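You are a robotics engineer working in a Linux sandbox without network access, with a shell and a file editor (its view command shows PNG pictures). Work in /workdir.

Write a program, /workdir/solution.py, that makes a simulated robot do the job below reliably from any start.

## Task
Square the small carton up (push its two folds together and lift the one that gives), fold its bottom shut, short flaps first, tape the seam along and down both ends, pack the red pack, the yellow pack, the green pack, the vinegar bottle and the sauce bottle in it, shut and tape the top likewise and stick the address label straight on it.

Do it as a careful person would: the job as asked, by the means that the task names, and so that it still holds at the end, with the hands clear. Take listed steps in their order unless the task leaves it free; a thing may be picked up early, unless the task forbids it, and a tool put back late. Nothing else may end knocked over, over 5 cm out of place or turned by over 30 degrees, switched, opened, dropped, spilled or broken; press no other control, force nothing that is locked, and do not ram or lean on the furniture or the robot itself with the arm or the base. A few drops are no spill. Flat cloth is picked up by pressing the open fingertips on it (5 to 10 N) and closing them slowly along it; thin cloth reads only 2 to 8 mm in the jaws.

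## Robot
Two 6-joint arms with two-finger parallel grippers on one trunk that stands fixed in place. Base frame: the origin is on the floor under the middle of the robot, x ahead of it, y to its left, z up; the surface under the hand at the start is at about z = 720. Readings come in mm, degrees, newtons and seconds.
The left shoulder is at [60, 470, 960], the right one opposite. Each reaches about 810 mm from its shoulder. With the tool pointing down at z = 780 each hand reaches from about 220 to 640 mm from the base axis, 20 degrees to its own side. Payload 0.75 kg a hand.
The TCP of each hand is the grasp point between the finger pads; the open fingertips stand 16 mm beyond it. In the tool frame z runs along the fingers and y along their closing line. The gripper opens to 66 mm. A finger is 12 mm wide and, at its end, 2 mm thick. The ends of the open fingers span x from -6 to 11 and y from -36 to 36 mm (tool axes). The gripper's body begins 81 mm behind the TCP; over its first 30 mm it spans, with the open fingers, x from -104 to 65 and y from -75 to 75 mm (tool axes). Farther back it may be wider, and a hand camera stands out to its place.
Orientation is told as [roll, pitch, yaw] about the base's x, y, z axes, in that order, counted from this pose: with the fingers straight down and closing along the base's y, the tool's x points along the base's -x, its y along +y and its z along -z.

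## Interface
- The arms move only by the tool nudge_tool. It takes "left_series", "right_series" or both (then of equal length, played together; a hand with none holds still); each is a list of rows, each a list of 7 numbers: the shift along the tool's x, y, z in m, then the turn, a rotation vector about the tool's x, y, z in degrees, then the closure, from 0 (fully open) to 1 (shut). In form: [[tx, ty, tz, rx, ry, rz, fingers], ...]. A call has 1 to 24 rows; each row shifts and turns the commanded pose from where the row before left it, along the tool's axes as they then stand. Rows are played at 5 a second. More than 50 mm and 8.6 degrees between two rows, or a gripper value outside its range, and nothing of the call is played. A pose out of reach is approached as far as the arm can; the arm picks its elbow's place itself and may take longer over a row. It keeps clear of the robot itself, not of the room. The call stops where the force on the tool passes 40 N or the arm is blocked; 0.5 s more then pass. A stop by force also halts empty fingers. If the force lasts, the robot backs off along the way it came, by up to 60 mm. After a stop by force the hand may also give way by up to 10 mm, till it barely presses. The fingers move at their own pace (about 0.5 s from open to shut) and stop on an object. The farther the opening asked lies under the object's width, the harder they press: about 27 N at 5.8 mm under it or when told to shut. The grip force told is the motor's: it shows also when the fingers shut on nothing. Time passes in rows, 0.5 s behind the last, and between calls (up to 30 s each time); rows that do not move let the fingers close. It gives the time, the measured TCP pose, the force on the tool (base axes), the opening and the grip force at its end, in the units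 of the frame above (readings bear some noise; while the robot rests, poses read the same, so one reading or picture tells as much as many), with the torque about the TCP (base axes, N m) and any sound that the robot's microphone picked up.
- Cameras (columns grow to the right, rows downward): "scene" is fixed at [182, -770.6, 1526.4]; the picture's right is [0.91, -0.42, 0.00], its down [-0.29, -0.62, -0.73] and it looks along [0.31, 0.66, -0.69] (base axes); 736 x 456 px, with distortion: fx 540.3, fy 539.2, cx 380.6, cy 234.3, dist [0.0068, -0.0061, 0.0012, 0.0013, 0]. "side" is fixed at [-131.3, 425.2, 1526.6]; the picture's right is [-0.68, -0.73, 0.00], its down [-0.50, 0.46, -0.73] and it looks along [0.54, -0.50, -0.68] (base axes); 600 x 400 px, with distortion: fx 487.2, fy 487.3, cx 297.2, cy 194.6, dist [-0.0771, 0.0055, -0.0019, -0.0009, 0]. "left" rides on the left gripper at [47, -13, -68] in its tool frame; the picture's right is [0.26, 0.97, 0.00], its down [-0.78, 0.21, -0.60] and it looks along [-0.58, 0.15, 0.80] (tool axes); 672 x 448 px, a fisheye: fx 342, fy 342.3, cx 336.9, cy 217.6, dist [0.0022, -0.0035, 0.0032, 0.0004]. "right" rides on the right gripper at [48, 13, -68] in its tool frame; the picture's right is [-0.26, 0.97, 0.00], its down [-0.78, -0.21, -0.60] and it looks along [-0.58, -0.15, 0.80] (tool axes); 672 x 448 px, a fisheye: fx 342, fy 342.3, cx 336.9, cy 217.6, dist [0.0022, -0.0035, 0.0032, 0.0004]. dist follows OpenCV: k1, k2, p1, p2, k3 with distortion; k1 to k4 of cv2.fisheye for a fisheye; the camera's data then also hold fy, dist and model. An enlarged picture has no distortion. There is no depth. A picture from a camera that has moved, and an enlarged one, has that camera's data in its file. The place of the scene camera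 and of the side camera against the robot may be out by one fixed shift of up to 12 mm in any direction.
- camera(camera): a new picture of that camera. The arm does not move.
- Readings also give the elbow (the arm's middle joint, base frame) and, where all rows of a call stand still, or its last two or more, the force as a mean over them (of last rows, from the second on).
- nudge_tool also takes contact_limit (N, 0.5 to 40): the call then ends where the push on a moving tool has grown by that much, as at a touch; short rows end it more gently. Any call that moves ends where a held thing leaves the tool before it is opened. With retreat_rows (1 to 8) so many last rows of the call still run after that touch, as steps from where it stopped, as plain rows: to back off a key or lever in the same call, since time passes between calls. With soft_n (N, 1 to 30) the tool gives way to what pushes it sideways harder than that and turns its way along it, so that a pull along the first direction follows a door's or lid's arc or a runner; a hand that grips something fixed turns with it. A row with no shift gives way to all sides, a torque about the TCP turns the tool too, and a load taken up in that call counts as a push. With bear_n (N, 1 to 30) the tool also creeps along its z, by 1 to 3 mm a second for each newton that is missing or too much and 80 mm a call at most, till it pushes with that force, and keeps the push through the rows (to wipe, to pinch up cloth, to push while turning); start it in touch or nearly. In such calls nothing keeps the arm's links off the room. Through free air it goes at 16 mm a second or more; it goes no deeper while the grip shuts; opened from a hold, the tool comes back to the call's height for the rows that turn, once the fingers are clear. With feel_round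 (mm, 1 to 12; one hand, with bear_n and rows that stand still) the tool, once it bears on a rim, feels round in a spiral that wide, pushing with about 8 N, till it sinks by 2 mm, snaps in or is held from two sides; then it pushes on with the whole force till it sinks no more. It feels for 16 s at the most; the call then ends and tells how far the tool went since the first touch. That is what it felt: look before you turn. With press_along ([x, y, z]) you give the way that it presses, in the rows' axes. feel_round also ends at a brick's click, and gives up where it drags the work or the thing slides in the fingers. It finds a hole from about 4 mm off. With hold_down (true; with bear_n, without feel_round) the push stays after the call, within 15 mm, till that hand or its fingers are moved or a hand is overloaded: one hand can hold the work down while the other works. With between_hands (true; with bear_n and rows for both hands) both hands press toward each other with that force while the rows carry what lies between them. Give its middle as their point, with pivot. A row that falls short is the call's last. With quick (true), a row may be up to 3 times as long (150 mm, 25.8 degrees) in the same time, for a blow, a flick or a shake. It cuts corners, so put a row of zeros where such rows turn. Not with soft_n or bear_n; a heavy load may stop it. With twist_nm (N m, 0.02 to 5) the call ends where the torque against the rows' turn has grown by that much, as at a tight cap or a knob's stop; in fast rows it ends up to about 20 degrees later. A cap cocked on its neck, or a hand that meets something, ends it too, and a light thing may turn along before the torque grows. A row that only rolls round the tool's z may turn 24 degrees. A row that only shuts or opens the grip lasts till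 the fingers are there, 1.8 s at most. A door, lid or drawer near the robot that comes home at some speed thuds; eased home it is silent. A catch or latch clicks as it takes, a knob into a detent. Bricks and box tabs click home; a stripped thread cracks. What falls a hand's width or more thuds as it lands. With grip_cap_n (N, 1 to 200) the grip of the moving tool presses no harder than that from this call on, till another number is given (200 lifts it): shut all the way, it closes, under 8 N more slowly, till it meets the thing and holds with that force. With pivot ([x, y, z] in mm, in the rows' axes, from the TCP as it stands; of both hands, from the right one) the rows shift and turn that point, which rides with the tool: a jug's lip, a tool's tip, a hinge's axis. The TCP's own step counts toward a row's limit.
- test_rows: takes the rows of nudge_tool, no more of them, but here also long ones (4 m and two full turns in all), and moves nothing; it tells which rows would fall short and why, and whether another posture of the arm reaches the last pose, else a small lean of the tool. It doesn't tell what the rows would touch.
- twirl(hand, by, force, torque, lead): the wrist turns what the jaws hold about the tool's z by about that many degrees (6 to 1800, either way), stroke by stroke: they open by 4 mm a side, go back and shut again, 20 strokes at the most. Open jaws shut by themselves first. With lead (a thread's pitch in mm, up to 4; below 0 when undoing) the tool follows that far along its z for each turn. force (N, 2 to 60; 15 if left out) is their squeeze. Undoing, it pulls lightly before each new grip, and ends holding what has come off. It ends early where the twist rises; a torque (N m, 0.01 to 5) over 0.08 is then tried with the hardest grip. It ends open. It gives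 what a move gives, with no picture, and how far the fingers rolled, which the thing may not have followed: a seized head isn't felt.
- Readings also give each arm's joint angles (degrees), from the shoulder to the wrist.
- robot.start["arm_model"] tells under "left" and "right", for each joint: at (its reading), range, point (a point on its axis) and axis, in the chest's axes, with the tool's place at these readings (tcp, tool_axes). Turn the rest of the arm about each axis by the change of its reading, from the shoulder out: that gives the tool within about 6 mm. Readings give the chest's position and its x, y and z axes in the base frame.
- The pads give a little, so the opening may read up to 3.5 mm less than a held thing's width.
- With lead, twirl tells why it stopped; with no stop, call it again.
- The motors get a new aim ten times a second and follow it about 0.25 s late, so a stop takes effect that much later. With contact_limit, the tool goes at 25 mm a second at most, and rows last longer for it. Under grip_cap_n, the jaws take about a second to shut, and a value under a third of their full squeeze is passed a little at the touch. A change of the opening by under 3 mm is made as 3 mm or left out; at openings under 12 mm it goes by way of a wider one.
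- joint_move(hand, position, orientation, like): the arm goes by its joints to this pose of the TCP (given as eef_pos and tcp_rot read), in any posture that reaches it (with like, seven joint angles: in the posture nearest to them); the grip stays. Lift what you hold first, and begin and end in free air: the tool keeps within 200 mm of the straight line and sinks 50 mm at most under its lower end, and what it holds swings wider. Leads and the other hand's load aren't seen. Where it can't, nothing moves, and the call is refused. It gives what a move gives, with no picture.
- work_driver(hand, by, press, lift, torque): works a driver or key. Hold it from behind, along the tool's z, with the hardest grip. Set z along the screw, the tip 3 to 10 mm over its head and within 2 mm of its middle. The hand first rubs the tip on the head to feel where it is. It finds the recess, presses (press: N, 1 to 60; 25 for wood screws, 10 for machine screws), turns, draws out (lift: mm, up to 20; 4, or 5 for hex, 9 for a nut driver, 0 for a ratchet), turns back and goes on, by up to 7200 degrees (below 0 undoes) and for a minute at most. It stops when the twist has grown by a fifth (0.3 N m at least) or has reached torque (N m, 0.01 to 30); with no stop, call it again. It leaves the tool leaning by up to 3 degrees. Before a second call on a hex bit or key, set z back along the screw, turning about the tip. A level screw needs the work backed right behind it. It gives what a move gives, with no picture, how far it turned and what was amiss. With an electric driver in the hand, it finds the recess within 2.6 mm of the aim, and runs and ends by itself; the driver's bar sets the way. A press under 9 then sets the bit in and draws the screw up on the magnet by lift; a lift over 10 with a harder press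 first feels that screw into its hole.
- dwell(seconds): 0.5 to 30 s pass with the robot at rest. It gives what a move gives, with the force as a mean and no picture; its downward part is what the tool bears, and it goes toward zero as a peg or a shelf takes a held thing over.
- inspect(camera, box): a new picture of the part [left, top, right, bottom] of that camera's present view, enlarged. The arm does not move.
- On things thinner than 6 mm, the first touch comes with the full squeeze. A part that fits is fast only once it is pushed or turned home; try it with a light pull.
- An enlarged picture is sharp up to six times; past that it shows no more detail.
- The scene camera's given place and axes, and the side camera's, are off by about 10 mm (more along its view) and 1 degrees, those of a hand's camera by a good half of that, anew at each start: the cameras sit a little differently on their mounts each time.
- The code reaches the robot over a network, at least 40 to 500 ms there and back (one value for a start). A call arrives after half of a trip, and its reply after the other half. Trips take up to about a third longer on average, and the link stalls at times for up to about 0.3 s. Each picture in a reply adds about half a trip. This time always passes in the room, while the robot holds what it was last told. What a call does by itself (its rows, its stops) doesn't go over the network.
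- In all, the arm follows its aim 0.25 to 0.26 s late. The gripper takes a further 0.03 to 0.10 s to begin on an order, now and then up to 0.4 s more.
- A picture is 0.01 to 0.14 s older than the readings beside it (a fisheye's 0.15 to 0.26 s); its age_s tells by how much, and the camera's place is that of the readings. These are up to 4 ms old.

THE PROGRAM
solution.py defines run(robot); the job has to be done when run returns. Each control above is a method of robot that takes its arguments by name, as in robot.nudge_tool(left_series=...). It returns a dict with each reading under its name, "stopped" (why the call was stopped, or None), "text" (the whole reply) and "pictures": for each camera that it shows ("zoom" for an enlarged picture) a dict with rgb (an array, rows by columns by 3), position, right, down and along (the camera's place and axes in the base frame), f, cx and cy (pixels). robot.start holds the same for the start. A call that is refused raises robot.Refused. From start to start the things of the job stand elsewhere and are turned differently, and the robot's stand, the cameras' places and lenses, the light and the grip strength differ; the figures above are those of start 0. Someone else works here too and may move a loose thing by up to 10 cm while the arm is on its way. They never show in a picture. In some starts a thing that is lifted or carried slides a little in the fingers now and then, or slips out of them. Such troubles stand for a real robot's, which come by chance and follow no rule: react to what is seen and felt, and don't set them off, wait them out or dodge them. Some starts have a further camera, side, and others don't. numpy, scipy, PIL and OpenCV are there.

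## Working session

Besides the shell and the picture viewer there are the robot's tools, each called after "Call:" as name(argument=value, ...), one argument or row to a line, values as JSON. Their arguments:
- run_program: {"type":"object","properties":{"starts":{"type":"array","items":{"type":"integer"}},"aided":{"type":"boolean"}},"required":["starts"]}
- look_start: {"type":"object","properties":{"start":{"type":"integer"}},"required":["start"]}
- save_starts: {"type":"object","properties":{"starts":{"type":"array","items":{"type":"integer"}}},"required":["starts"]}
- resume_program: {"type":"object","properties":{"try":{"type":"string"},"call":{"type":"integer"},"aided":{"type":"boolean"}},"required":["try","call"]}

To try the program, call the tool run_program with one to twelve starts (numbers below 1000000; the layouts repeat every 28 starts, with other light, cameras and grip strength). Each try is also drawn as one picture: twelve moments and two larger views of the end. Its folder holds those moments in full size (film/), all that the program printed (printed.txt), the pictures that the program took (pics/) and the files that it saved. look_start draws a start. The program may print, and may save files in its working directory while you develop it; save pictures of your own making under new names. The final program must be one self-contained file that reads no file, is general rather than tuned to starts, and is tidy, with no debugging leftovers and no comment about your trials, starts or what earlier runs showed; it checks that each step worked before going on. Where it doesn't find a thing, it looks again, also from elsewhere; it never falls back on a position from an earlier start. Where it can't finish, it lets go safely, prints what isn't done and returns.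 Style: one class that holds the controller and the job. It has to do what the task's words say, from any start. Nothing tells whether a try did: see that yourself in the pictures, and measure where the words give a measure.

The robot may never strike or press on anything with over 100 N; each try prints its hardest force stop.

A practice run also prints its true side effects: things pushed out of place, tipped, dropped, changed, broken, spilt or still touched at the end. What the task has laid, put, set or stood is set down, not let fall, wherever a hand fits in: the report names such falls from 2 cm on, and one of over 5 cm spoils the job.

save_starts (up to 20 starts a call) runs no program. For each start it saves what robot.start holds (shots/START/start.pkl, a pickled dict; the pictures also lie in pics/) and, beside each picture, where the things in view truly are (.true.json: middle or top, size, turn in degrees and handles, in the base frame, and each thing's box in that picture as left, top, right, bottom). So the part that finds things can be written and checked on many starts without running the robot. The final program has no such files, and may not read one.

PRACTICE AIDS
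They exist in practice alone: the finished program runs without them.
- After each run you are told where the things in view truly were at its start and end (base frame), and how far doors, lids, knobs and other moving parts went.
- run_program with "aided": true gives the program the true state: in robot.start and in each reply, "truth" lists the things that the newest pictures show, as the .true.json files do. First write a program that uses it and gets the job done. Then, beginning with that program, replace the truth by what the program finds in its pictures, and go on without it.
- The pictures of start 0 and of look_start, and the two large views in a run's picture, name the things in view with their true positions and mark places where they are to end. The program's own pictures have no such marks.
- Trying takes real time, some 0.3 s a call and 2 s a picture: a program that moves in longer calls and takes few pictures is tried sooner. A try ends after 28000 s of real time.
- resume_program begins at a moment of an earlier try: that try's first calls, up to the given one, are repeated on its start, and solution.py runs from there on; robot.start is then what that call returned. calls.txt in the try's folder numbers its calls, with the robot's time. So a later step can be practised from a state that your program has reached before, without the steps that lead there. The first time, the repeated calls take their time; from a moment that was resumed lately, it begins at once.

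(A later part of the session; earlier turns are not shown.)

Call:
run_program(
  starts=[1,2,6,8,9,11,16,17,21,22,23,25],
  aided=true,
)

```text
start 1: the program ran to its end; ended at 1662 s after 1042 calls; force stops 0; side effects: none; picture: runs/102_start1/film.png
truly, at the start (base frame, mm): small carton middle [424.0, 18.0, 722.0], turned -83.0 degrees; red pack middle [563.0, 334.0, 782.0], turned 107.0 degrees; small carton inside top [362.0, 11.0, 798.0], turned -83.0 degrees; yellow pack middle [493.0, 308.0, 782.0], turned 110.0 degrees; green pack middle [422.0, 283.0, 782.0], turned 113.0 degrees; vinegar bottle middle [503.0, 413.0, 772.0], turned 110.0 degrees; sauce bottle middle [418.0, 382.0, 772.0], turned 110.0 degrees; address label middle [459.0, -331.0, 795.0], turned -83.0 degrees; small carton front bottom flap middle [318.0, 6.0, 722.0], turned to 0.0 degrees (shut 90.0, open 0.0); small carton left bottom flap middle [318.0, 41.0, 728.0], turned to 0.0 degrees (shut 90.0, open 0.0); small carton back bottom flap middle [336.0, -143.0, 731.0], turned to 0.0 degrees (shut 90.0, open 0.0); small carton left wall middle [420.0, 53.0, 728.0], turned to 2.0 degrees (shut 90.0, open 0.0); small carton back wall middle [441.0, -131.0, 731.0], turned to 178.0 degrees (shut 90.0, open 0.0); small carton right bottom flap middle [344.0, -178.0, 724.0], turned to -0.0 degrees (shut 90.0, open 0.0); small carton right wall middle [446.0, -166.0, 724.0], turned to 2.0 degrees (shut 90.0, open 0.0); small carton left top flap middle [522.0, 65.0, 728.0], turned to 0.0 degrees (shut 90.0, open 0.0)
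truly, at the end (base frame, mm): small carton middle [405.0, -31.0, 790.0], turned -39.0 degrees; red pack middle [321.0, -58.0, 783.0], turned -115.0 degrees; small carton inside top [356.0, -91.0, 728.0], turned -39.0 degrees; yellow pack middle [358.0, -102.0, 780.0], turned -130.0 degrees; green pack middle [398.0, -139.0, 783.0], turned -127.0 degrees; sauce bottle middle [406.0, -64.0, 771.0], turned -50.0 degrees; address label middle [379.0, -66.0, 860.0], turned 52.0 degrees; small carton back top flap middle [332.0, -121.0, 858.0], turned to 90.1 degrees (shut 90.0, open 0.0); small carton right top flap middle [413.0, -138.0, 854.0], turned to 89.8 degrees (shut 90.0, open 0.0); small carton back wall middle [308.0, -150.0, 790.0], turned to 90.3 degrees (shut 90.0, open 0.0); small carton front top flap middle [381.0, -61.0, 858.0], turned to 90.1 degrees (shut 90.0, open 0.0); small carton right wall middle [443.0, -162.0, 790.0], turned to 89.7 degrees (shut 90.0, open 0.0); label feeder middle [485.0, -328.0, 757.0], turned -83.0 degrees; small carton left top flap middle [300.0, -44.0, 854.0], turned to 89.8 degrees (shut 90.0, open 0.0); sampler tray middle [479.0, 346.0, 727.0], turned 110.0 degrees; red tape gun middle [505.0, -474.0, 749.0], turned 12.0 degrees
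truly, parts that move: small carton front bottom flap turns from 90 (shut) to 0 (open) degrees: 0 at the start, -3.6 to 90.3 on the way, 90 at the end; small carton left bottom flap turns from 90 (shut) to 0 (open) degrees: 0 at the start, 0 to 98.6 on the way, 89.7 at the end; small carton back bottom flap turns from 90 (shut) to 0 (open) degrees: 0 at the start, -4.4 to 90.3 on the way, 90 at the end; small carton left wall turns from 90 (shut) to 0 (open) degrees: 2 at the start, 2 to 135 on the way, 89.7 at the end; small carton back wall turns from 90 (shut) to 0 (open) degrees: 178 at the start, 45 to 178 on the way, 90.3 at the end; small carton right bottom flap turns from 90 (shut) to 0 (open) degrees: -0 at the start, -0 to 99.7 on the way, 89.7 at the end; small carton right wall turns from 90 (shut) to 0 (open) degrees: 2 at the start, 2 to 135 on the way, 89.7 at the end; small carton left top flap turns from 90 (shut) to 0 (open) degrees: 0 at the start, 0 to 99.8 on the way, 89.8 at the end

start 2: the program ran to its end; ended at 666 s after 423 calls; force stops 0; side effects: post gun is still touched; picture: runs/102_start2/film.png
truly, at the start (base frame, mm): small carton middle [447.0, -24.0, 722.0], turned -80.0 degrees; red pack middle [625.0, 317.0, 782.0], turned 148.0 degrees; small carton inside top [386.0, -35.0, 798.0], turned -80.0 degrees; yellow pack middle [589.0, 252.0, 782.0], turned 151.0 degrees; green pack middle [553.0, 186.0, 782.0], turned 154.0 degrees; vinegar bottle middle [528.0, 337.0, 772.0], turned 151.0 degrees; sauce bottle middle [484.0, 258.0, 772.0], turned 151.0 degrees; address label middle [553.0, -359.0, 795.0], turned -77.0 degrees; small carton left bottom flap middle [340.0, -8.0, 728.0], turned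 to 0.0 degrees (shut 90.0, open 0.0); small carton front bottom flap middle [343.0, -43.0, 722.0], turned to 0.0 degrees (shut 90.0, open 0.0); small carton back bottom flap middle [369.0, -191.0, 731.0], turned to 0.0 degrees (shut 90.0, open 0.0); small carton left wall middle [441.0, 10.0, 728.0], turned to 2.0 degrees (shut 90.0, open 0.0); small carton back wall middle [473.0, -172.0, 731.0], turned to 178.0 degrees (shut 90.0, open 0.0); small carton right bottom flap middle [379.0, -224.0, 724.0], turned to -0.0 degrees (shut 90.0, open 0.0); small carton right wall middle [480.0, -207.0, 724.0], turned to 2.0 degrees (shut 90.0, open 0.0); small carton left top flap middle [542.0, 28.0, 728.0], turned to 0.0 degrees (shut 90.0, open 0.0)
truly, at the end (base frame, mm): small carton middle [335.0, -146.0, 864.0], turned -40.0 degrees; red pack middle [625.0, 317.0, 782.0], turned 148.0 degrees; small carton inside top [384.0, -87.0, 926.0], turned -40.0 degrees; yellow pack middle [589.0, 252.0, 782.0], turned 151.0 degrees; green pack middle [553.0, 186.0, 782.0], turned 154.0 degrees; vinegar bottle middle [528.0, 337.0, 772.0], turned 151.0 degrees; sauce bottle middle [484.0, 258.0, 772.0], turned 151.0 degrees; address label middle [553.0, -359.0, 795.0], turned -77.0 degrees; red tape gun middle [544.0, -534.0, 849.0], turned 12.0 degrees; small carton left bottom flap middle [327.0, -40.0, 928.0], turned to 90.0 degrees (shut 90.0, open 0.0); label feeder middle [579.0, -353.0, 757.0], turned -77.0 degrees; small carton back bottom flap middle [409.0, -57.0, 932.0], turned to 90.3 degrees (shut 90.0, open 0.0); small carton front bottom flap middle [359.0, -117.0, 932.0], turned to 90.3 degrees (shut 90.0, open 0.0); small carton left wall middle [298.0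, -15.0, 864.0], turned to 89.8 degrees (shut 90.0, open 0.0); small carton right bottom flap middle [441.0, -134.0, 928.0], turned to 90.0 degrees (shut 90.0, open 0.0); small carton back wall middle [433.0, -28.0, 864.0], turned to 90.2 degrees (shut 90.0, open 0.0)
truly, parts that move: small carton left bottom flap turns from 90 (shut) to 0 (open) degrees: 0 at the start, 0 to 100.2 on the way, 90 at the end; small carton front bottom flap turns from 90 (shut) to 0 (open) degrees: 0 at the start, -2.2 to 90.3 on the way, 90.3 at the end; small carton back bottom flap turns from 90 (shut) to 0 (open) degrees: 0 at the start, -1.5 to 90.4 on the way, 90.3 at the end; small carton left wall turns from 90 (shut) to 0 (open) degrees: 2 at the start, 2 to 135 on the way, 89.8 at the end; small carton back wall turns from 90 (shut) to 0 (open) degrees: 178 at the start, 45 to 178 on the way, 90.2 at the end; small carton right bottom flap turns from 90 (shut) to 0 (open) degrees: -0 at the start, -0 to 99.1 on the way, 90 at the end; small carton right wall turns from 90 (shut) to 0 (open) degrees: 2 at the start, 2 to 135 on the way, 89.8 at the end; small carton left top flap turns from 90 (shut) to 0 (open) degrees: 0 at the start, 0 to 0 on the way, 0 at the end

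start 6: the program ran to its end; ended at 714 s after 397 calls; force stops 0; side effects: mini red is still touched; picture: runs/102_start6/film.png
truly, at the start (base frame, mm): small carton middle [433.0, -18.0, 722.0], turned -73.0 degrees; red pack middle [505.0, 275.0, 782.0], turned 81.0 degrees; small carton inside top [373.0, -36.0, 798.0], turned -73.0 degrees; yellow pack middle [431.0, 282.0, 782.0], turned 84.0 degrees; green pack middle [356.0, 289.0, 782.0], turned 87.0 degrees; vinegar bottle middle [485.0, 372.0, 772.0], turned 84.0 degrees; sauce bottle middle [395.0, 381.0, 772.0], turned 84.0 degrees; address label middle [558.0, -375.0, 795.0], turned -93.0 degrees; small carton left bottom flap middle [325.0, -14.0, 728.0], turned to 0.0 degrees (shut 90.0, open 0.0); small carton front bottom flap middle [331.0, -49.0, 722.0], turned to 0.0 degrees (shut 90.0, open 0.0); small carton left wall middle [423.0, 15.0, 728.0], turned to 2.0 degrees (shut 90.0, open 0.0); small carton back bottom flap middle [374.0, -192.0, 731.0], turned to 0.0 degrees (shut 90.0, open 0.0); small carton back wall middle [476.0, -162.0, 731.0], turned to 178.0 degrees (shut 90.0, open 0.0); small carton right bottom flap middle [388.0, -225.0, 724.0], turned to -0.0 degrees (shut 90.0, open 0.0); small carton right wall middle [486.0, -196.0, 724.0], turned to 2.0 degrees (shut 90.0, open 0.0); small carton left top flap middle [521.0, 45.0, 728.0], turned to 0.0 degrees (shut 90.0, open 0.0)
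truly, at the end (base frame, mm): small carton middle [437.0, -104.0, 790.0], turned -41.0 degrees; red pack middle [331.0, 37.0, 815.0], turned -120.0 degrees; small carton inside top [386.0, -162.0, 728.0], turned -41.0 degrees; yellow pack middle [431.0, 282.0, 782.0], turned 84.0 degrees; green pack middle [356.0, 289.0, 782.0], turned 87.0 degrees; vinegar bottle middle [485.0, 372.0, 772.0], turned 84.0 degrees; sauce bottle middle [395.0, 381.0, 772.0], turned 84.0 degrees; address label middle [558.0, -375.0, 795.0], turned -93.0 degrees; small carton left top flap middle [302.0, -89.0, 892.0], turned to 0.0 degrees (shut 90.0, open 0.0); small carton left wall middle [302.0, -89.0, 790.0], turned to 89.7 degrees (shut 90.0, open 0.0); small carton front top flap middle [436.0, -104.0, 896.0], turned to 1.3 degrees (shut 90.0, open 0.0); small carton left bottom flap middle [331.0, -114.0, 725.0], turned to 89.8 degrees (shut 90.0, open 0.0); small carton front bottom flap middle [412.0, -133.0, 722.0], turned to 90.1 degrees (shut 90.0, open 0.0); small carton back top flap middle [337.0, -220.0, 896.0], turned to 1.3 degrees (shut 90.0, open 0.0); small carton back wall middle [336.0, -220.0, 790.0], turned to 90.3 degrees (shut 90.0, open 0.0); small carton back bottom flap middle [361.0, -191.0, 722.0], turned to 90.0 degrees (shut 90.0, open 0.0)
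truly, parts that move: small carton left bottom flap turns from 90 (shut) to 0 (open) degrees: 0 at the start, 0 to 98.6 on the way, 89.8 at the end; small carton front bottom flap turns from 90 (shut) to 0 (open) degrees: 0 at the start, 0 to 90.3 on the way, 90.1 at the end; small carton left wall turns from 90 (shut) to 0 (open) degrees: 2 at the start, 2 to 135 on the way, 89.7 at the end; small carton back bottom flap turns from 90 (shut) to 0 (open) degrees: 0 at the start, 0 to 90.3 on the way, 90 at the end; small carton back wall turns from 90 (shut) to 0 (open) degrees: 178 at the start, 45 to 178 on the way, 90.3 at the end; small carton right bottom flap turns from 90 (shut) to 0 (open) degrees: -0 at the start, -0 to 99.2 on the way, 89.8 at the end; small carton right wall turns from 90 (shut) to 0 (open) degrees: 2 at the start, 2 to 135 on the way, 89.7 at the end; small carton left top flap turns from 90 (shut) to 0 (open) degrees: 0 at the start, 0 to 0 on the way, 0 at the end

start 8: the program ran to its end; ended at 1192 s after 685 calls; force stops 2, the hardest at 40 N; side effects: dip bottle is still touched; picture: runs/102_start8/film.png
truly, at the start (base frame, mm): small carton middle [384.0, -130.0, 722.0], turned -91.0 degrees; red pack middle [413.0, 198.0, 782.0], turned 138.0 degrees; small carton inside top [322.0, -129.0, 798.0], turned -91.0 degrees; yellow pack middle [365.0, 140.0, 782.0], turned 141.0 degrees; green pack middle [318.0, 81.0, 782.0], turned 144.0 degrees; vinegar bottle middle [320.0, 234.0, 772.0], turned 141.0 degrees; sauce bottle middle [263.0, 165.0, 772.0], turned 141.0 degrees; address label middle [387.0, -463.0, 795.0], turned -94.0 degrees; sampler tray middle [334.0, 165.0, 727.0], turned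 141.0 degrees; small carton back wall middle [383.0, -280.0, 731.0], turned to 178.0 degrees (shut 90.0, open 0.0); small carton back bottom flap middle [276.0, -278.0, 731.0], turned to 0.0 degrees (shut 90.0, open 0.0); small carton left wall middle [385.0, -95.0, 728.0], turned to 2.0 degrees (shut 90.0, open 0.0); small carton front bottom flap middle [278.0, -129.0, 722.0], turned to 0.0 degrees (shut 90.0, open 0.0); small carton right bottom flap middle [280.0, -314.0, 724.0], turned to -0.0 degrees (shut 90.0, open 0.0); small carton back top flap middle [489.0, -281.0, 731.0], turned to 0.0 degrees (shut 90.0, open 0.0); small carton left bottom flap middle [282.0, -93.0, 728.0], turned to 0.0 degrees (shut 90.0, open 0.0)
truly, at the end (base frame, mm): small carton middle [395.0, -124.0, 790.0], turned -44.0 degrees; red pack middle [296.0, -146.0, 783.0], turned -141.0 degrees; small carton inside top [341.0, -179.0, 728.0], turned -44.0 degrees; yellow pack middle [336.0, -183.0, 780.0], turned -134.0 degrees; green pack middle [373.0, -220.0, 783.0], turned 51.0 degrees; vinegar bottle middle [430.0, 35.0, 801.0], turned 82.0 degrees; sauce bottle middle [263.0, 165.0, 772.0], turned 141.0 degrees; address label middle [387.0, -463.0, 795.0], turned -94.0 degrees; small carton front top flap middle [394.0, -125.0, 896.0], turned to 1.4 degrees (shut 90.0, open 0.0); sampler tray middle [334.0, 165.0, 727.0], turned 141.0 degrees; small carton left top flap middle [262.0, -102.0, 892.0], turned to 0.0 degrees (shut 90.0, open 0.0); small carton left wall middle [262.0, -102.0, 790.0], turned to 88.7 degrees (shut 90.0, open 0.0); small carton front bottom flap middle [368.0, -152.0, 722.0], turned to 90.0 degrees (shut 90.0, open 0.0); small carton left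 bottom flap middle [290.0, -128.0, 725.0], turned to 89.7 degrees (shut 90.0, open 0.0); small carton right top flap middle [422.0, -259.0, 892.0], turned to 0.0 degrees (shut 90.0, open 0.0); small carton back bottom flap middle [316.0, -209.0, 722.0], turned to 90.0 degrees (shut 90.0, open 0.0)
truly, parts that move: small carton back wall turns from 90 (shut) to 0 (open) degrees: 178 at the start, 45 to 178 on the way, 91.3 at the end; small carton back bottom flap turns from 90 (shut) to 0 (open) degrees: 0 at the start, 0 to 90.3 on the way, 90 at the end; small carton left wall turns from 90 (shut) to 0 (open) degrees: 2 at the start, 2 to 135 on the way, 88.7 at the end; small carton front bottom flap turns from 90 (shut) to 0 (open) degrees: 0 at the start, 0 to 90.3 on the way, 90 at the end; small carton right bottom flap turns from 90 (shut) to 0 (open) degrees: -0 at the start, -0 to 100.5 on the way, 89.7 at the end; small carton back top flap turns from 90 (shut) to 0 (open) degrees: 0 at the start, -0.5 to 2.4 on the way, 0.7 at the end; small carton left bottom flap turns from 90 (shut) to 0 (open) degrees: 0 at the start, 0 to 98.7 on the way, 89.7 at the end; bench scale tare button slides from 0 (shut) to 2 (open) mm: -0 at the start, -0 to -0 on the way, -0 at the end

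start 9: the program ran to its end; ended at 712 s after 428 calls; force stops 0; side effects: sampler back bottom is still touched; post gun is still touched; picture: runs/102_start9/film.png
truly, at the start (base frame, mm): small carton middle [423.0, 68.0, 722.0], turned -89.0 degrees; red pack middle [397.0, 273.0, 782.0], turned 20.0 degrees; small carton inside top [361.0, 67.0, 798.0], turned -89.0 degrees; yellow pack middle [368.0, 342.0, 782.0], turned 23.0 degrees; green pack middle [339.0, 412.0, 782.0], turned 26.0 degrees; vinegar bottle middle [473.0, 337.0, 772.0], turned 23.0 degrees; sauce bottle middle [439.0, 420.0, 772.0], turned 23.0 degrees; address label middle [457.0, -312.0, 795.0], turned -85.0 degrees; small carton front bottom flap middle [317.0, 66.0, 722.0], turned to 0.0 degrees (shut 90.0, open 0.0); small carton left bottom flap middle [320.0, 101.0, 728.0], turned to 0.0 degrees (shut 90.0, open 0.0); small carton back bottom flap middle [319.0, -84.0, 731.0], turned to 0.0 degrees (shut 90.0, open 0.0); small carton left wall middle [422.0, 103.0, 728.0], turned to 2.0 degrees (shut 90.0, open 0.0); small carton back wall middle [426.0, -82.0, 731.0], turned to 178.0 degrees (shut 90.0, open 0.0); sampler tray middle [405.0, 358.0, 727.0], turned 23.0 degrees; small carton left top flap middle [525.0, 105.0, 728.0], turned to 0.0 degrees (shut 90.0, open 0.0); small carton front top flap middle [529.0, 70.0, 722.0], turned to 0.0 degrees (shut 90.0, open 0.0)
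truly, at the end (base frame, mm): small carton middle [302.0, -150.0, 864.0], turned -42.0 degrees; red pack middle [397.0, 273.0, 782.0], turned 20.0 degrees; small carton inside top [354.0, -93.0, 926.0], turned -42.0 degrees; yellow pack middle [368.0, 342.0, 782.0], turned 23.0 degrees; green pack middle [339.0, 412.0, 782.0], turned 26.0 degrees; vinegar bottle middle [473.0, 337.0, 772.0], turned 23.0 degrees; sauce bottle middle [439.0, 420.0, 772.0], turned 23.0 degrees; address label middle [457.0, -312.0, 795.0], turned -85.0 degrees; small carton back bottom flap middle [380.0, -65.0, 932.0], turned to 90.3 degrees (shut 90.0, open 0.0); red tape gun middle [203.0, 49.0, 1067.0], turned -43.0 degrees; small carton back wall middle [406.0, -37.0, 864.0], turned to 90.3 degrees (shut 90.0, open 0.0); small carton left bottom flap middle [300.0, -44.0, 928.0], turned to 90.0 degrees (shut 90.0, open 0.0); small carton front bottom flap middle [328.0, -122.0, 932.0], turned to 90.3 degrees (shut 90.0, open 0.0); small carton left wall middle [272.0, -18.0, 864.0], turned to 89.7 degrees (shut 90.0, open 0.0); small carton back top flap middle [406.0, -37.0, 758.0], turned to -0.2 degrees (shut 90.0, open 0.0); small carton left top flap middle [271.0, -18.0, 761.0], turned to 0.0 degrees (shut 90.0, open 0.0)
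truly, parts that move: small carton front bottom flap turns from 90 (shut) to 0 (open) degrees: 0 at the start, 0 to 90.3 on the way, 90.3 at the end; small carton left bottom flap turns from 90 (shut) to 0 (open) degrees: 0 at the start, 0 to 102.2 on the way, 90 at the end; small carton back bottom flap turns from 90 (shut) to 0 (open) degrees: 0 at the start, 0 to 90.4 on the way, 90.3 at the end; small carton left wall turns from 90 (shut) to 0 (open) degrees: 2 at the start, 2 to 135 on the way, 89.7 at the end; small carton back wall turns from 90 (shut) to 0 (open) degrees: 178 at the start, 45 to 178 on the way, 90.3 at the end; small carton left top flap turns from 90 (shut) to 0 (open) degrees: 0 at the start, 0 to 0 on the way, 0 at the end; small carton front top flap turns from 90 (shut) to 0 (open) degrees: 0 at the start, 0 to 2 on the way, 1.8 at the end; small carton back top flap turns from 90 (shut) to 0 (open) degrees: 0 at the start, -0.8 to 2.1 on the way, -0.2 at the end

start 11: the program ran to its end; ended at 1438 s after 1008 calls; force stops 0; side effects: none; picture: runs/102_start11/film.png
truly, at the start (base frame, mm): small carton middle [480.0, -29.0, 722.0], turned -87.0 degrees; red pack middle [507.0, 184.0, 782.0], turned -17.0 degrees; small carton inside top [418.0, -32.0, 798.0], turned -87.0 degrees; yellow pack middle [525.0, 257.0, 782.0], turned -14.0 degrees; green pack middle [544.0, 330.0, 782.0], turned -11.0 degrees; vinegar bottle middle [606.0, 190.0, 772.0], turned -14.0 degrees; sauce bottle middle [628.0, 277.0, 772.0], turned -14.0 degrees; address label middle [454.0, -372.0, 795.0], turned -85.0 degrees; small carton left bottom flap middle [376.0, 2.0, 728.0], turned to 0.0 degrees (shut 90.0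, open 0.0); small carton front bottom flap middle [374.0, -34.0, 722.0], turned to 0.0 degrees (shut 90.0, open 0.0); small carton back bottom flap middle [380.0, -183.0, 731.0], turned to 0.0 degrees (shut 90.0, open 0.0); small carton left wall middle [478.0, 6.0, 728.0], turned to 2.0 degrees (shut 90.0, open 0.0); small carton back wall middle [487.0, -179.0, 731.0], turned to 178.0 degrees (shut 90.0, open 0.0); small carton left top flap middle [581.0, 11.0, 728.0], turned to 0.0 degrees (shut 90.0, open 0.0); small carton front top flap middle [586.0, -24.0, 722.0], turned to 0.0 degrees (shut 90.0, open 0.0); stiff open pouch middle [575.0, 760.0, 815.0], turned -95.0 degrees
truly, at the end (base frame, mm): small carton middle [446.0, -95.0, 790.0], turned -42.0 degrees; red pack middle [348.0, -122.0, 783.0], turned -134.0 degrees; small carton inside top [395.0, -152.0, 728.0], turned -42.0 degrees; yellow pack middle [389.0, -158.0, 780.0], turned -132.0 degrees; green pack middle [427.0, -194.0, 783.0], turned -129.0 degrees; vinegar bottle middle [416.0, -102.0, 771.0], turned -121.0 degrees; sauce bottle middle [445.0, -125.0, 769.0], turned -86.0 degrees; address label middle [420.0, -129.0, 860.0], turned 48.0 degrees; small carton back top flap middle [370.0, -181.0, 858.0], turned to 90.1 degrees (shut 90.0, open 0.0); small carton back wall middle [344.0, -210.0, 790.0], turned to 90.3 degrees (shut 90.0, open 0.0); small carton left top flap middle [340.0, -103.0, 854.0], turned to 89.8 degrees (shut 90.0, open 0.0); small carton front top flap middle [421.0, -123.0, 858.0], turned to 90.1 degrees (shut 90.0, open 0.0); small carton right wall middle [479.0, -227.0, 790.0], turned to 89.7 degrees (shut 90.0, open 0.0); label feeder middle [480.0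, -369.0, 757.0], turned -85.0 degrees; small carton left wall middle [311.0, -78.0, 790.0], turned to 89.7 degrees (shut 90.0, open 0.0); small carton back bottom flap middle [370.0, -181.0, 722.0], turned to 90.0 degrees (shut 90.0, open 0.0)
truly, parts that move: small carton left bottom flap turns from 90 (shut) to 0 (open) degrees: 0 at the start, 0 to 100.2 on the way, 89.7 at the end; small carton front bottom flap turns from 90 (shut) to 0 (open) degrees: 0 at the start, 0 to 90.3 on the way, 90 at the end; small carton back bottom flap turns from 90 (shut) to 0 (open) degrees: 0 at the start, 0 to 90.3 on the way, 90 at the end; small carton left wall turns from 90 (shut) to 0 (open) degrees: 2 at the start, 2 to 135 on the way, 89.7 at the end; small carton back wall turns from 90 (shut) to 0 (open) degrees: 178 at the start, 45 to 178 on the way, 90.3 at the end; small carton left top flap turns from 90 (shut) to 0 (open) degrees: 0 at the start, 0 to 98.8 on the way, 89.8 at the end; small carton front top flap turns from 90 (shut) to 0 (open) degrees: 0 at the start, 0 to 90.3 on the way, 90.1 at the end; bench scale tare button slides from 0 (shut) to 2 (open) mm: -0 at the start, -0 to -0 on the way, -0 at the end

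start 16: the program ran to its end; ended at 1544 s after 1022 calls; force stops 0; side effects: none; picture: runs/102_start16/film.png
truly, at the start (base frame, mm): small carton middle [473.0, 4.0, 722.0], turned -83.0 degrees; red pack middle [458.0, 444.0, 782.0], turned -130.0 degrees; small carton inside top [411.0, -3.0, 798.0], turned -83.0 degrees; yellow pack middle [518.0, 399.0, 782.0], turned -127.0 degrees; green pack middle [578.0, 354.0, 782.0], turned -124.0 degrees; vinegar bottle middle [425.0, 349.0, 772.0], turned -127.0 degrees; sauce bottle middle [498.0, 296.0, 772.0], turned -127.0 degrees; address label middle [601.0, -319.0, 795.0], turned -92.0 degrees; small carton left bottom flap middle [367.0, 28.0, 728.0], turned to 0.0 degrees (shut 90.0, open 0.0); small carton front bottom flap middle [367.0, -8.0, 722.0], turned to 0.0 degrees (shut 90.0, open 0.0); small carton back bottom flap middle [384.0, -157.0, 731.0], turned to 0.0 degrees (shut 90.0, open 0.0); small carton right bottom flap middle [392.0, -191.0, 724.0], turned to -0.0 degrees (shut 90.0, open 0.0); sampler tray middle [494.0, 367.0, 727.0], turned -127.0 degrees; small carton left wall middle [469.0, 39.0, 728.0], turned to 2.0 degrees (shut 90.0, open 0.0); small carton back wall middle [490.0, -145.0, 731.0], turned to 178.0 degrees (shut 90.0, open 0.0); small carton right wall middle [494.0, -180.0, 724.0], turned to 2.0 degrees (shut 90.0, open 0.0)
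truly, at the end (base frame, mm): small carton middle [480.0, -91.0, 790.0], turned -41.0 degrees; red pack middle [382.0, -118.0, 783.0], turned -138.0 degrees; small carton inside top [430.0, -149.0, 728.0], turned -41.0 degrees; yellow pack middle [425.0, -151.0, 780.0], turned -131.0 degrees; green pack middle [461.0, -187.0, 783.0], turned 53.0 degrees; vinegar bottle middle [452.0, -97.0, 771.0], turned -22.0 degrees; sauce bottle middle [479.0, -119.0, 769.0], turned 98.0 degrees; address label middle [601.0, -319.0, 795.0], turned -92.0 degrees; small carton back top flap middle [405.0, -178.0, 858.0], turned to 90.0 degrees (shut 90.0, open 0.0); small carton right top flap middle [486.0, -197.0, 854.0], turned to 90.0 degrees (shut 90.0, open 0.0); small carton back wall middle [380.0, -207.0, 790.0], turned to 90.2 degrees (shut 90.0, open 0.0); small carton left top flap middle [375.0, -100.0, 854.0], turned to 90.0 degrees (shut 90.0, open 0.0); small carton front top flap middle [455.0, -120.0, 858.0], turned to 90.3 degrees (shut 90.0, open 0.0); small carton right wall middle [514.0, -222.0, 790.0], turned to 89.8 degrees (shut 90.0, open 0.0); small carton left wall middle [346.0, -75.0, 790.0], turned to 89.8 degrees (shut 90.0, open 0.0); sampler tray middle [494.0, 367.0, 727.0], turned -127.0 degrees
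truly, parts that move: small carton left bottom flap turns from 90 (shut) to 0 (open) degrees: 0 at the start, 0 to 100.7 on the way, 89.7 at the end; small carton front bottom flap turns from 90 (shut) to 0 (open) degrees: 0 at the start, 0 to 90.3 on the way, 90 at the end; small carton back bottom flap turns from 90 (shut) to 0 (open) degrees: 0 at the start, 0 to 90.3 on the way, 90 at the end; small carton right bottom flap turns from 90 (shut) to 0 (open) degrees: -0 at the start, -0 to 99.2 on the way, 89.7 at the end; small carton left wall turns from 90 (shut) to 0 (open) degrees: 2 at the start, 2 to 135 on the way, 89.8 at the end; small carton back wall turns from 90 (shut) to 0 (open) degrees: 178 at the start, 45 to 178 on the way, 90.2 at the end; small carton right wall turns from 90 (shut) to 0 (open) degrees: 2 at the start, 2 to 135 on the way, 89.8 at the end; small carton back top flap turns from 90 (shut) to 0 (open) degrees: 0 at the start, -0.2 to 90.3 on the way, 90 at the end

start 17: the program ran to its end; ended at 728 s after 413 calls; force stops 0; side effects: none; picture: runs/102_start17/film.png
truly, at the start (base frame, mm): small carton middle [420.0, 18.0, 722.0], turned -77.0 degrees; red pack middle [547.0, 380.0, 782.0], turned 129.0 degrees; small carton inside top [359.0, 4.0, 798.0], turned -77.0 degrees; yellow pack middle [491.0, 330.0, 782.0], turned 132.0 degrees; green pack middle [435.0, 280.0, 782.0], turned 135.0 degrees; vinegar bottle middle [462.0, 431.0, 772.0], turned 132.0 degrees; sauce bottle middle [394.0, 371.0, 772.0], turned 132.0 degrees; address label middle [452.0, -312.0, 795.0], turned -102.0 degrees; small carton left bottom flap middle [312.0, 29.0, 728.0], turned to 0.0 degrees (shut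 90.0, open 0.0); small carton front bottom flap middle [316.0, -6.0, 722.0], turned to 0.0 degrees (shut 90.0, open 0.0); small carton back bottom flap middle [350.0, -152.0, 731.0], turned to 0.0 degrees (shut 90.0, open 0.0); small carton left wall middle [412.0, 52.0, 728.0], turned to 2.0 degrees (shut 90.0, open 0.0); small carton right bottom flap middle [362.0, -186.0, 724.0], turned to -0.0 degrees (shut 90.0, open 0.0); small carton back wall middle [454.0, -128.0, 731.0], turned to 178.0 degrees (shut 90.0, open 0.0); small carton left top flap middle [512.0, 75.0, 728.0], turned to 0.0 degrees (shut 90.0, open 0.0); small carton front top flap middle [523.0, 42.0, 722.0], turned to 0.0 degrees (shut 90.0, open 0.0)
truly, at the end (base frame, mm): small carton middle [256.0, -100.0, 864.0], turned -44.0 degrees; red pack middle [547.0, 380.0, 782.0], turned 129.0 degrees; small carton inside top [309.0, -45.0, 926.0], turned -44.0 degrees; yellow pack middle [491.0, 330.0, 782.0], turned 132.0 degrees; green pack middle [435.0, 280.0, 782.0], turned 135.0 degrees; vinegar bottle middle [462.0, 431.0, 772.0], turned 132.0 degrees; sauce bottle middle [394.0, 371.0, 772.0], turned 132.0 degrees; address label middle [452.0, -312.0, 795.0], turned -102.0 degrees; small carton back bottom flap middle [336.0, -17.0, 932.0], turned to 90.2 degrees (shut 90.0, open 0.0); small carton left bottom flap middle [256.0, 6.0, 928.0], turned to 89.9 degrees (shut 90.0, open 0.0); small carton back wall middle [362.0, 11.0, 864.0], turned to 90.1 degrees (shut 90.0, open 0.0); small carton right bottom flap middle [363.0, -95.0, 928.0], turned to 89.9 degrees (shut 90.0, open 0.0); small carton front bottom flap middle [283.0, -73.0, 932.0], turned to 89.9 degrees (shut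 90.0, open 0.0); small carton left wall middle [228.0, 33.0, 864.0], turned to 89.9 degrees (shut 90.0, open 0.0); small carton right wall middle [390.0, -121.0, 864.0], turned to 89.9 degrees (shut 90.0, open 0.0); small carton back top flap middle [362.0, 11.0, 758.0], turned to 0.5 degrees (shut 90.0, open 0.0)
truly, parts that move: small carton left bottom flap turns from 90 (shut) to 0 (open) degrees: 0 at the start, 0 to 99 on the way, 89.9 at the end; small carton front bottom flap turns from 90 (shut) to 0 (open) degrees: 0 at the start, 0 to 90.3 on the way, 89.9 at the end; small carton back bottom flap turns from 90 (shut) to 0 (open) degrees: 0 at the start, 0 to 90.3 on the way, 90.2 at the end; small carton left wall turns from 90 (shut) to 0 (open) degrees: 2 at the start, 2 to 135 on the way, 89.9 at the end; small carton right bottom flap turns from 90 (shut) to 0 (open) degrees: -0 at the start, -0 to 99.3 on the way, 89.9 at the end; small carton back wall turns from 90 (shut) to 0 (open) degrees: 178 at the start, 45 to 178 on the way, 90.1 at the end; small carton left top flap turns from 90 (shut) to 0 (open) degrees: 0 at the start, 0 to 0 on the way, 0 at the end; small carton front top flap turns from 90 (shut) to 0 (open) degrees: 0 at the start, 0 to 2 on the way, 2 at the end

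start 21: the program ran to its end; ended at 1726 s after 1012 calls; force stops 0; side effects: none; picture: runs/102_start21/film.png
truly, at the start (base frame, mm): small carton middle [442.0, -118.0, 722.0], turned -99.0 degrees; red pack middle [434.0, 99.0, 782.0], turned 33.0 degrees; small carton inside top [380.0, -108.0, 798.0], turned -99.0 degrees; yellow pack middle [390.0, 160.0, 782.0], turned 36.0 degrees; green pack middle [346.0, 220.0, 782.0], turned 39.0 degrees; vinegar bottle middle [493.0, 179.0, 772.0], turned 36.0 degrees; sauce bottle middle [440.0, 252.0, 772.0], turned 36.0 degrees; address label middle [491.0, -475.0, 795.0], turned -87.0 degrees; small carton left bottom flap middle [346.0, -67.0, 728.0], turned to 0.0 degrees (shut 90.0, open 0.0); small carton front bottom flap middle [337.0, -101.0, 722.0], turned to 0.0 degrees (shut 90.0, open 0.0); small carton left wall middle [447.0, -83.0, 728.0], turned to 2.0 degrees (shut 90.0, open 0.0); small carton back bottom flap middle [313.0, -249.0, 731.0], turned to 0.0 degrees (shut 90.0, open 0.0); small carton back wall middle [418.0, -266.0, 731.0], turned to 178.0 degrees (shut 90.0, open 0.0); small carton right bottom flap middle [312.0, -284.0, 724.0], turned to -0.0 degrees (shut 90.0, open 0.0); sampler tray middle [422.0, 183.0, 727.0], turned 36.0 degrees; small carton right wall middle [413.0, -301.0, 724.0], turned to 2.0 degrees (shut 90.0, open 0.0)
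truly, at the end (base frame, mm): small carton middle [421.0, -117.0, 790.0], turned -41.0 degrees; red pack middle [322.0, -154.0, 783.0], turned 43.0 degrees; small carton inside top [371.0, -175.0, 728.0], turned -41.0 degrees; yellow pack middle [363.0, -185.0, 780.0], turned 48.0 degrees; green pack middle [404.0, -219.0, 783.0], turned 53.0 degrees; vinegar bottle middle [392.0, -124.0, 771.0], turned 22.0 degrees; sauce bottle middle [419.0, -148.0, 769.0], turned 115.0 degrees; address label middle [393.0, -148.0, 860.0], turned 49.0 degrees; small carton back top flap middle [346.0, -204.0, 858.0], turned to 90.2 degrees (shut 90.0, open 0.0); small carton right top flap middle [426.0, -223.0, 854.0], turned to 89.8 degrees (shut 90.0, open 0.0); small carton front top flap middle [396.0, -146.0, 858.0], turned to 90.2 degrees (shut 90.0, open 0.0); small carton back wall middle [321.0, -233.0, 790.0], turned to 90.3 degrees (shut 90.0, open 0.0); small carton left top flap middle [315.0, -127.0, 854.0], turned to 89.8 degrees (shut 90.0, open 0.0); small carton right wall middle [455.0, -249.0, 790.0], turned to 89.7 degrees (shut 90.0, open 0.0); small carton left wall middle [287.0, -102.0, 790.0], turned to 89.7 degrees (shut 90.0, open 0.0); small carton back bottom flap middle [346.0, -204.0, 722.0], turned to 90.0 degrees (shut 90.0, open 0.0)
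truly, parts that move: small carton left bottom flap turns from 90 (shut) to 0 (open) degrees: 0 at the start, 0 to 100.7 on the way, 89.7 at the end; small carton front bottom flap turns from 90 (shut) to 0 (open) degrees: 0 at the start, 0 to 90.3 on the way, 90 at the end; small carton left wall turns from 90 (shut) to 0 (open) degrees: 2 at the start, 2 to 135 on the way, 89.7 at the end; small carton back bottom flap turns from 90 (shut) to 0 (open) degrees: 0 at the start, 0 to 90.3 on the way, 90 at the end; small carton back wall turns from 90 (shut) to 0 (open) degrees: 178 at the start, 45 to 178 on the way, 90.3 at the end; small carton right bottom flap turns from 90 (shut) to 0 (open) degrees: -0 at the start, -0 to 99.2 on the way, 89.7 at the end; small carton right wall turns from 90 (shut) to 0 (open) degrees: 2 at the start, 2 to 135 on the way, 89.7 at the end; bench scale tare button slides from 0 (shut) to 2 (open) mm: -0 at the start, -0 to -0 on the way, -0 at the end

start 22: the program ran to its end; ended at 403 s after 248 calls; force stops 0; side effects: none; picture: runs/102_start22/film.png
truly, at the start (base frame, mm): small carton middle [410.0, -148.0, 722.0], turned -77.0 degrees; red pack middle [357.0, 122.0, 782.0], turned -26.0 degrees; small carton inside top [350.0, -161.0, 798.0], turned -77.0 degrees; yellow pack middle [386.0, 191.0, 782.0], turned -23.0 degrees; green pack middle [416.0, 260.0, 782.0], turned -20.0 degrees; vinegar bottle middle [456.0, 112.0, 772.0], turned -23.0 degrees; sauce bottle middle [491.0, 195.0, 772.0], turned -23.0 degrees; address label middle [519.0, -478.0, 795.0], turned -82.0 degrees; sampler tray middle [423.0, 175.0, 727.0], turned -23.0 degrees; small carton left bottom flap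 middle [302.0, -136.0, 728.0], turned to 0.0 degrees (shut 90.0, open 0.0); small carton front bottom flap middle [306.0, -171.0, 722.0], turned to 0.0 degrees (shut 90.0, open 0.0); small carton left wall middle [402.0, -113.0, 728.0], turned to 2.0 degrees (shut 90.0, open 0.0); small carton left top flap middle [502.0, -91.0, 728.0], turned to 0.0 degrees (shut 90.0, open 0.0); small carton back bottom flap middle [340.0, -317.0, 731.0], turned to 0.0 degrees (shut 90.0, open 0.0); small carton front top flap middle [514.0, -124.0, 722.0], turned to 0.0 degrees (shut 90.0, open 0.0); small carton back wall middle [443.0, -294.0, 731.0], turned to 178.0 degrees (shut 90.0, open 0.0)
truly, at the end (base frame, mm): red pack middle [357.0, 122.0, 782.0], turned -26.0 degrees; small carton inside top [304.0, -170.0, 798.0], turned -83.0 degrees; yellow pack middle [386.0, 191.0, 782.0], turned -23.0 degrees; green pack middle [416.0, 260.0, 782.0], turned -20.0 degrees; vinegar bottle middle [456.0, 112.0, 772.0], turned -23.0 degrees; sauce bottle middle [491.0, 195.0, 772.0], turned -23.0 degrees; address label middle [519.0, -478.0, 795.0], turned -82.0 degrees; small carton back wall middle [380.0, -281.0, 817.0], turned to 142.7 degrees (shut 90.0, open 0.0); small carton back top flap middle [485.0, -269.0, 817.0], turned to 0.0 degrees (shut 90.0, open 0.0); small carton back bottom flap middle [274.0, -293.0, 817.0], turned to 0.0 degrees (shut 90.0, open 0.0); small carton right wall middle [386.0, -332.0, 768.0], turned to 37.3 degrees (shut 90.0, open 0.0); small carton right top flap middle [487.0, -320.0, 768.0], turned to 0.0 degrees (shut 90.0, open 0.0); small carton right bottom flap middle [284.0, -344.0, 768.0], turned to -0.0 degrees (shut 90.0, open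 0.0); small carton left wall middle [360.0, -112.0, 771.0], turned to 37.3 degrees (shut 90.0, open 0.0); small carton left top flap middle [462.0, -100.0, 771.0], turned to 0.0 degrees (shut 90.0, open 0.0); sampler tray middle [423.0, 175.0, 727.0], turned -23.0 degrees
truly, parts that move: small carton left bottom flap turns from 90 (shut) to 0 (open) degrees: 0 at the start, 0 to 0.3 on the way, 0.3 at the end; small carton front bottom flap turns from 90 (shut) to 0 (open) degrees: 0 at the start, 0 to 0.2 on the way, 0.2 at the end; small carton left wall turns from 90 (shut) to 0 (open) degrees: 2 at the start, 2 to 88.7 on the way, 37.3 at the end; small carton left top flap turns from 90 (shut) to 0 (open) degrees: 0 at the start, 0 to 0 on the way, 0 at the end; small carton back bottom flap turns from 90 (shut) to 0 (open) degrees: 0 at the start, 0 to 0 on the way, 0 at the end; small carton front top flap turns from 90 (shut) to 0 (open) degrees: 0 at the start, 0 to 0.1 on the way, 0.1 at the end; small carton back wall turns from 90 (shut) to 0 (open) degrees: 178 at the start, 91.3 to 178 on the way, 142.7 at the end; bench scale tare button slides from 0 (shut) to 2 (open) mm: -0 at the start, -0 to -0 on the way, -0 at the end

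start 23: the program ran to its end; ended at 225 s after 150 calls; force stops 3, the hardest at 50 N; side effects: none; picture: runs/102_start23/film.png
truly, at the start (base frame, mm): small carton middle [455.0, -133.0, 722.0], turned -79.0 degrees; red pack middle [561.0, 103.0, 782.0], turned 77.0 degrees; small carton inside top [394.0, -145.0, 798.0], turned -79.0 degrees; yellow pack middle [487.0, 116.0, 782.0], turned 80.0 degrees; green pack middle [414.0, 129.0, 782.0], turned 83.0 degrees; vinegar bottle middle [548.0, 202.0, 772.0], turned 80.0 degrees; sauce bottle middle [460.0, 217.0, 772.0], turned 80.0 degrees; address label middle [453.0, -472.0, 795.0], turned -95.0 degrees; small carton left bottom flap middle [347.0, -119.0, 728.0], turned to 0.0 degrees (shut 90.0, open 0.0); small carton front bottom flap middle [350.0, -154.0, 722.0], turned to 0.0 degrees (shut 90.0, open 0.0); small carton left wall middle [448.0, -99.0, 728.0], turned to 2.0 degrees (shut 90.0, open 0.0); small carton back bottom flap middle [379.0, -301.0, 731.0], turned to 0.0 degrees (shut 90.0, open 0.0); small carton back wall middle [484.0, -280.0, 731.0], turned to 178.0 degrees (shut 90.0, open 0.0); stiff open pouch middle [575.0, 660.0, 815.0], turned -95.0 degrees; small carton left top flap middle [548.0, -79.0, 728.0], turned to 0.0 degrees (shut 90.0, open 0.0); small carton front top flap middle [559.0, -112.0, 722.0], turned to 0.0 degrees (shut 90.0, open 0.0)
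truly, at the end (base frame, mm): small carton middle [350.0, -107.0, 722.0], turned -83.0 degrees; red pack middle [561.0, 103.0, 782.0], turned 77.0 degrees; small carton inside top [288.0, -114.0, 798.0], turned -83.0 degrees; yellow pack middle [487.0, 116.0, 782.0], turned 80.0 degrees; green pack middle [414.0, 129.0, 782.0], turned 83.0 degrees; vinegar bottle middle [548.0, 202.0, 772.0], turned 80.0 degrees; sauce bottle middle [460.0, 217.0, 772.0], turned 80.0 degrees; address label middle [453.0, -472.0, 795.0], turned -95.0 degrees; small carton left bottom flap middle [244.0, -85.0, 728.0], turned to 0.3 degrees (shut 90.0, open 0.0); small carton left wall middle [346.0, -72.0, 728.0], turned to 2.0 degrees (shut 90.0, open 0.0); small carton back wall middle [368.0, -256.0, 731.0], turned to 178.0 degrees (shut 90.0, open 0.0); small carton back bottom flap middle [263.0, -269.0, 731.0], turned to 0.0 degrees (shut 90.0, open 0.0); small carton front bottom flap middle [244.0, -120.0, 722.0], turned to 0.1 degrees (shut 90.0, open 0.0); small carton back top flap middle [474.0, -243.0, 731.0], turned to 0.0 degrees (shut 90.0, open 0.0); small carton left top flap middle [447.0, -60.0, 728.0], turned to 0.0 degrees (shut 90.0, open 0.0); label feeder middle [479.0, -474.0, 757.0], turned -95.0 degrees
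truly, parts that move: small carton left bottom flap turns from 90 (shut) to 0 (open) degrees: 0 at the start, 0 to 0.3 on the way, 0.3 at the end; small carton front bottom flap turns from 90 (shut) to 0 (open) degrees: 0 at the start, 0 to 0.1 on the way, 0.1 at the end; small carton left wall turns from 90 (shut) to 0 (open) degrees: 2 at the start, 2 to 2 on the way, 2 at the end; small carton back bottom flap turns from 90 (shut) to 0 (open) degrees: 0 at the start, 0 to 0 on the way, 0 at the end; small carton back wall turns from 90 (shut) to 0 (open) degrees: 178 at the start, 178 to 178 on the way, 178 at the end; small carton left top flap turns from 90 (shut) to 0 (open) degrees: 0 at the start, 0 to 0 on the way, 0 at the end; small carton front top flap turns from 90 (shut) to 0 (open) degrees: 0 at the start, 0 to 0 on the way, 0 at the end; bench scale tare button slides from 0 (shut) to 2 (open) mm: -0 at the start, -0 to -0 on the way, -0 at the end

start 25: the program ran to its end; ended at 1706 s after 1257 calls; force stops 1, the hardest at 40 N; side effects: none; picture: runs/102_start25/film.png
truly, at the start (base frame, mm): small carton middle [360.0, 95.0, 722.0], turned -90.0 degrees; red pack middle [502.0, 321.0, 782.0], turned 27.0 degrees; small carton inside top [298.0, 95.0, 798.0], turned -90.0 degrees; yellow pack middle [465.0, 386.0, 782.0], turned 30.0 degrees; green pack middle [428.0, 451.0, 782.0], turned 33.0 degrees; vinegar bottle middle [570.0, 394.0, 772.0], turned 30.0 degrees; sauce bottle middle [526.0, 472.0, 772.0], turned 30.0 degrees; address label middle [440.0, -271.0, 795.0], turned -93.0 degrees; small carton back wall middle [360.0, -54.0, 731.0], turned to 178.0 degrees (shut 90.0, open 0.0); small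 carton right wall middle [360.0, -90.0, 724.0], turned to 2.0 degrees (shut 90.0, open 0.0); small carton back bottom flap middle [254.0, -54.0, 731.0], turned to 0.0 degrees (shut 90.0, open 0.0); small carton back top flap middle [467.0, -54.0, 731.0], turned to 0.0 degrees (shut 90.0, open 0.0); small carton right bottom flap middle [258.0, -90.0, 724.0], turned to -0.0 degrees (shut 90.0, open 0.0); small carton left wall middle [360.0, 131.0, 728.0], turned to 2.0 degrees (shut 90.0, open 0.0); small carton right top flap middle [463.0, -90.0, 724.0], turned to -0.0 degrees (shut 90.0, open 0.0); small carton front bottom flap middle [254.0, 95.0, 722.0], turned to 0.0 degrees (shut 90.0, open 0.0)
truly, at the end (base frame, mm): small carton middle [466.0, -15.0, 790.0], turned -41.0 degrees; red pack middle [369.0, -48.0, 783.0], turned 45.0 degrees; small carton inside top [416.0, -73.0, 728.0], turned -41.0 degrees; yellow pack middle [409.0, -78.0, 780.0], turned 50.0 degrees; green pack middle [447.0, -114.0, 783.0], turned -125.0 degrees; vinegar bottle middle [438.0, -23.0, 771.0], turned 76.0 degrees; sauce bottle middle [465.0, -45.0, 769.0], turned -41.0 degrees; address label middle [393.0, -100.0, 860.0], turned 49.0 degrees; small carton back top flap middle [391.0, -102.0, 858.0], turned to 90.1 degrees (shut 90.0, open 0.0); small carton right top flap middle [471.0, -121.0, 854.0], turned to 89.8 degrees (shut 90.0, open 0.0); label feeder middle [466.0, -272.0, 757.0], turned -93.0 degrees; small carton back wall middle [366.0, -131.0, 790.0], turned to 90.3 degrees (shut 90.0, open 0.0); red tape gun middle [498.0, -425.0, 749.0], turned 12.0 degrees; small carton front top flap middle [441.0, -44.0, 858.0], turned to 90.1 degrees (shut 90.0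, open 0.0); small carton left top flap middle [361.0, -24.0, 854.0], turned to 89.8 degrees (shut 90.0, open 0.0); small carton right wall middle [500.0, -146.0, 790.0], turned to 89.7 degrees (shut 90.0, open 0.0)
truly, parts that move: small carton back wall turns from 90 (shut) to 0 (open) degrees: 178 at the start, 45.7 to 178 on the way, 90.3 at the end; small carton right wall turns from 90 (shut) to 0 (open) degrees: 2 at the start, 2 to 134.3 on the way, 89.7 at the end; small carton back bottom flap turns from 90 (shut) to 0 (open) degrees: 0 at the start, 0 to 90.3 on the way, 90 at the end; small carton back top flap turns from 90 (shut) to 0 (open) degrees: 0 at the start, 0 to 90.3 on the way, 90.1 at the end; small carton right bottom flap turns from 90 (shut) to 0 (open) degrees: -0 at the start, -0 to 99 on the way, 89.7 at the end; small carton left wall turns from 90 (shut) to 0 (open) degrees: 2 at the start, 2 to 134.3 on the way, 89.7 at the end; small carton right top flap turns from 90 (shut) to 0 (open) degrees: -0 at the start, -0.1 to 98.7 on the way, 89.8 at the end; small carton front bottom flap turns from 90 (shut) to 0 (open) degrees: 0 at the start, 0 to 90.3 on the way, 90 at the end
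```

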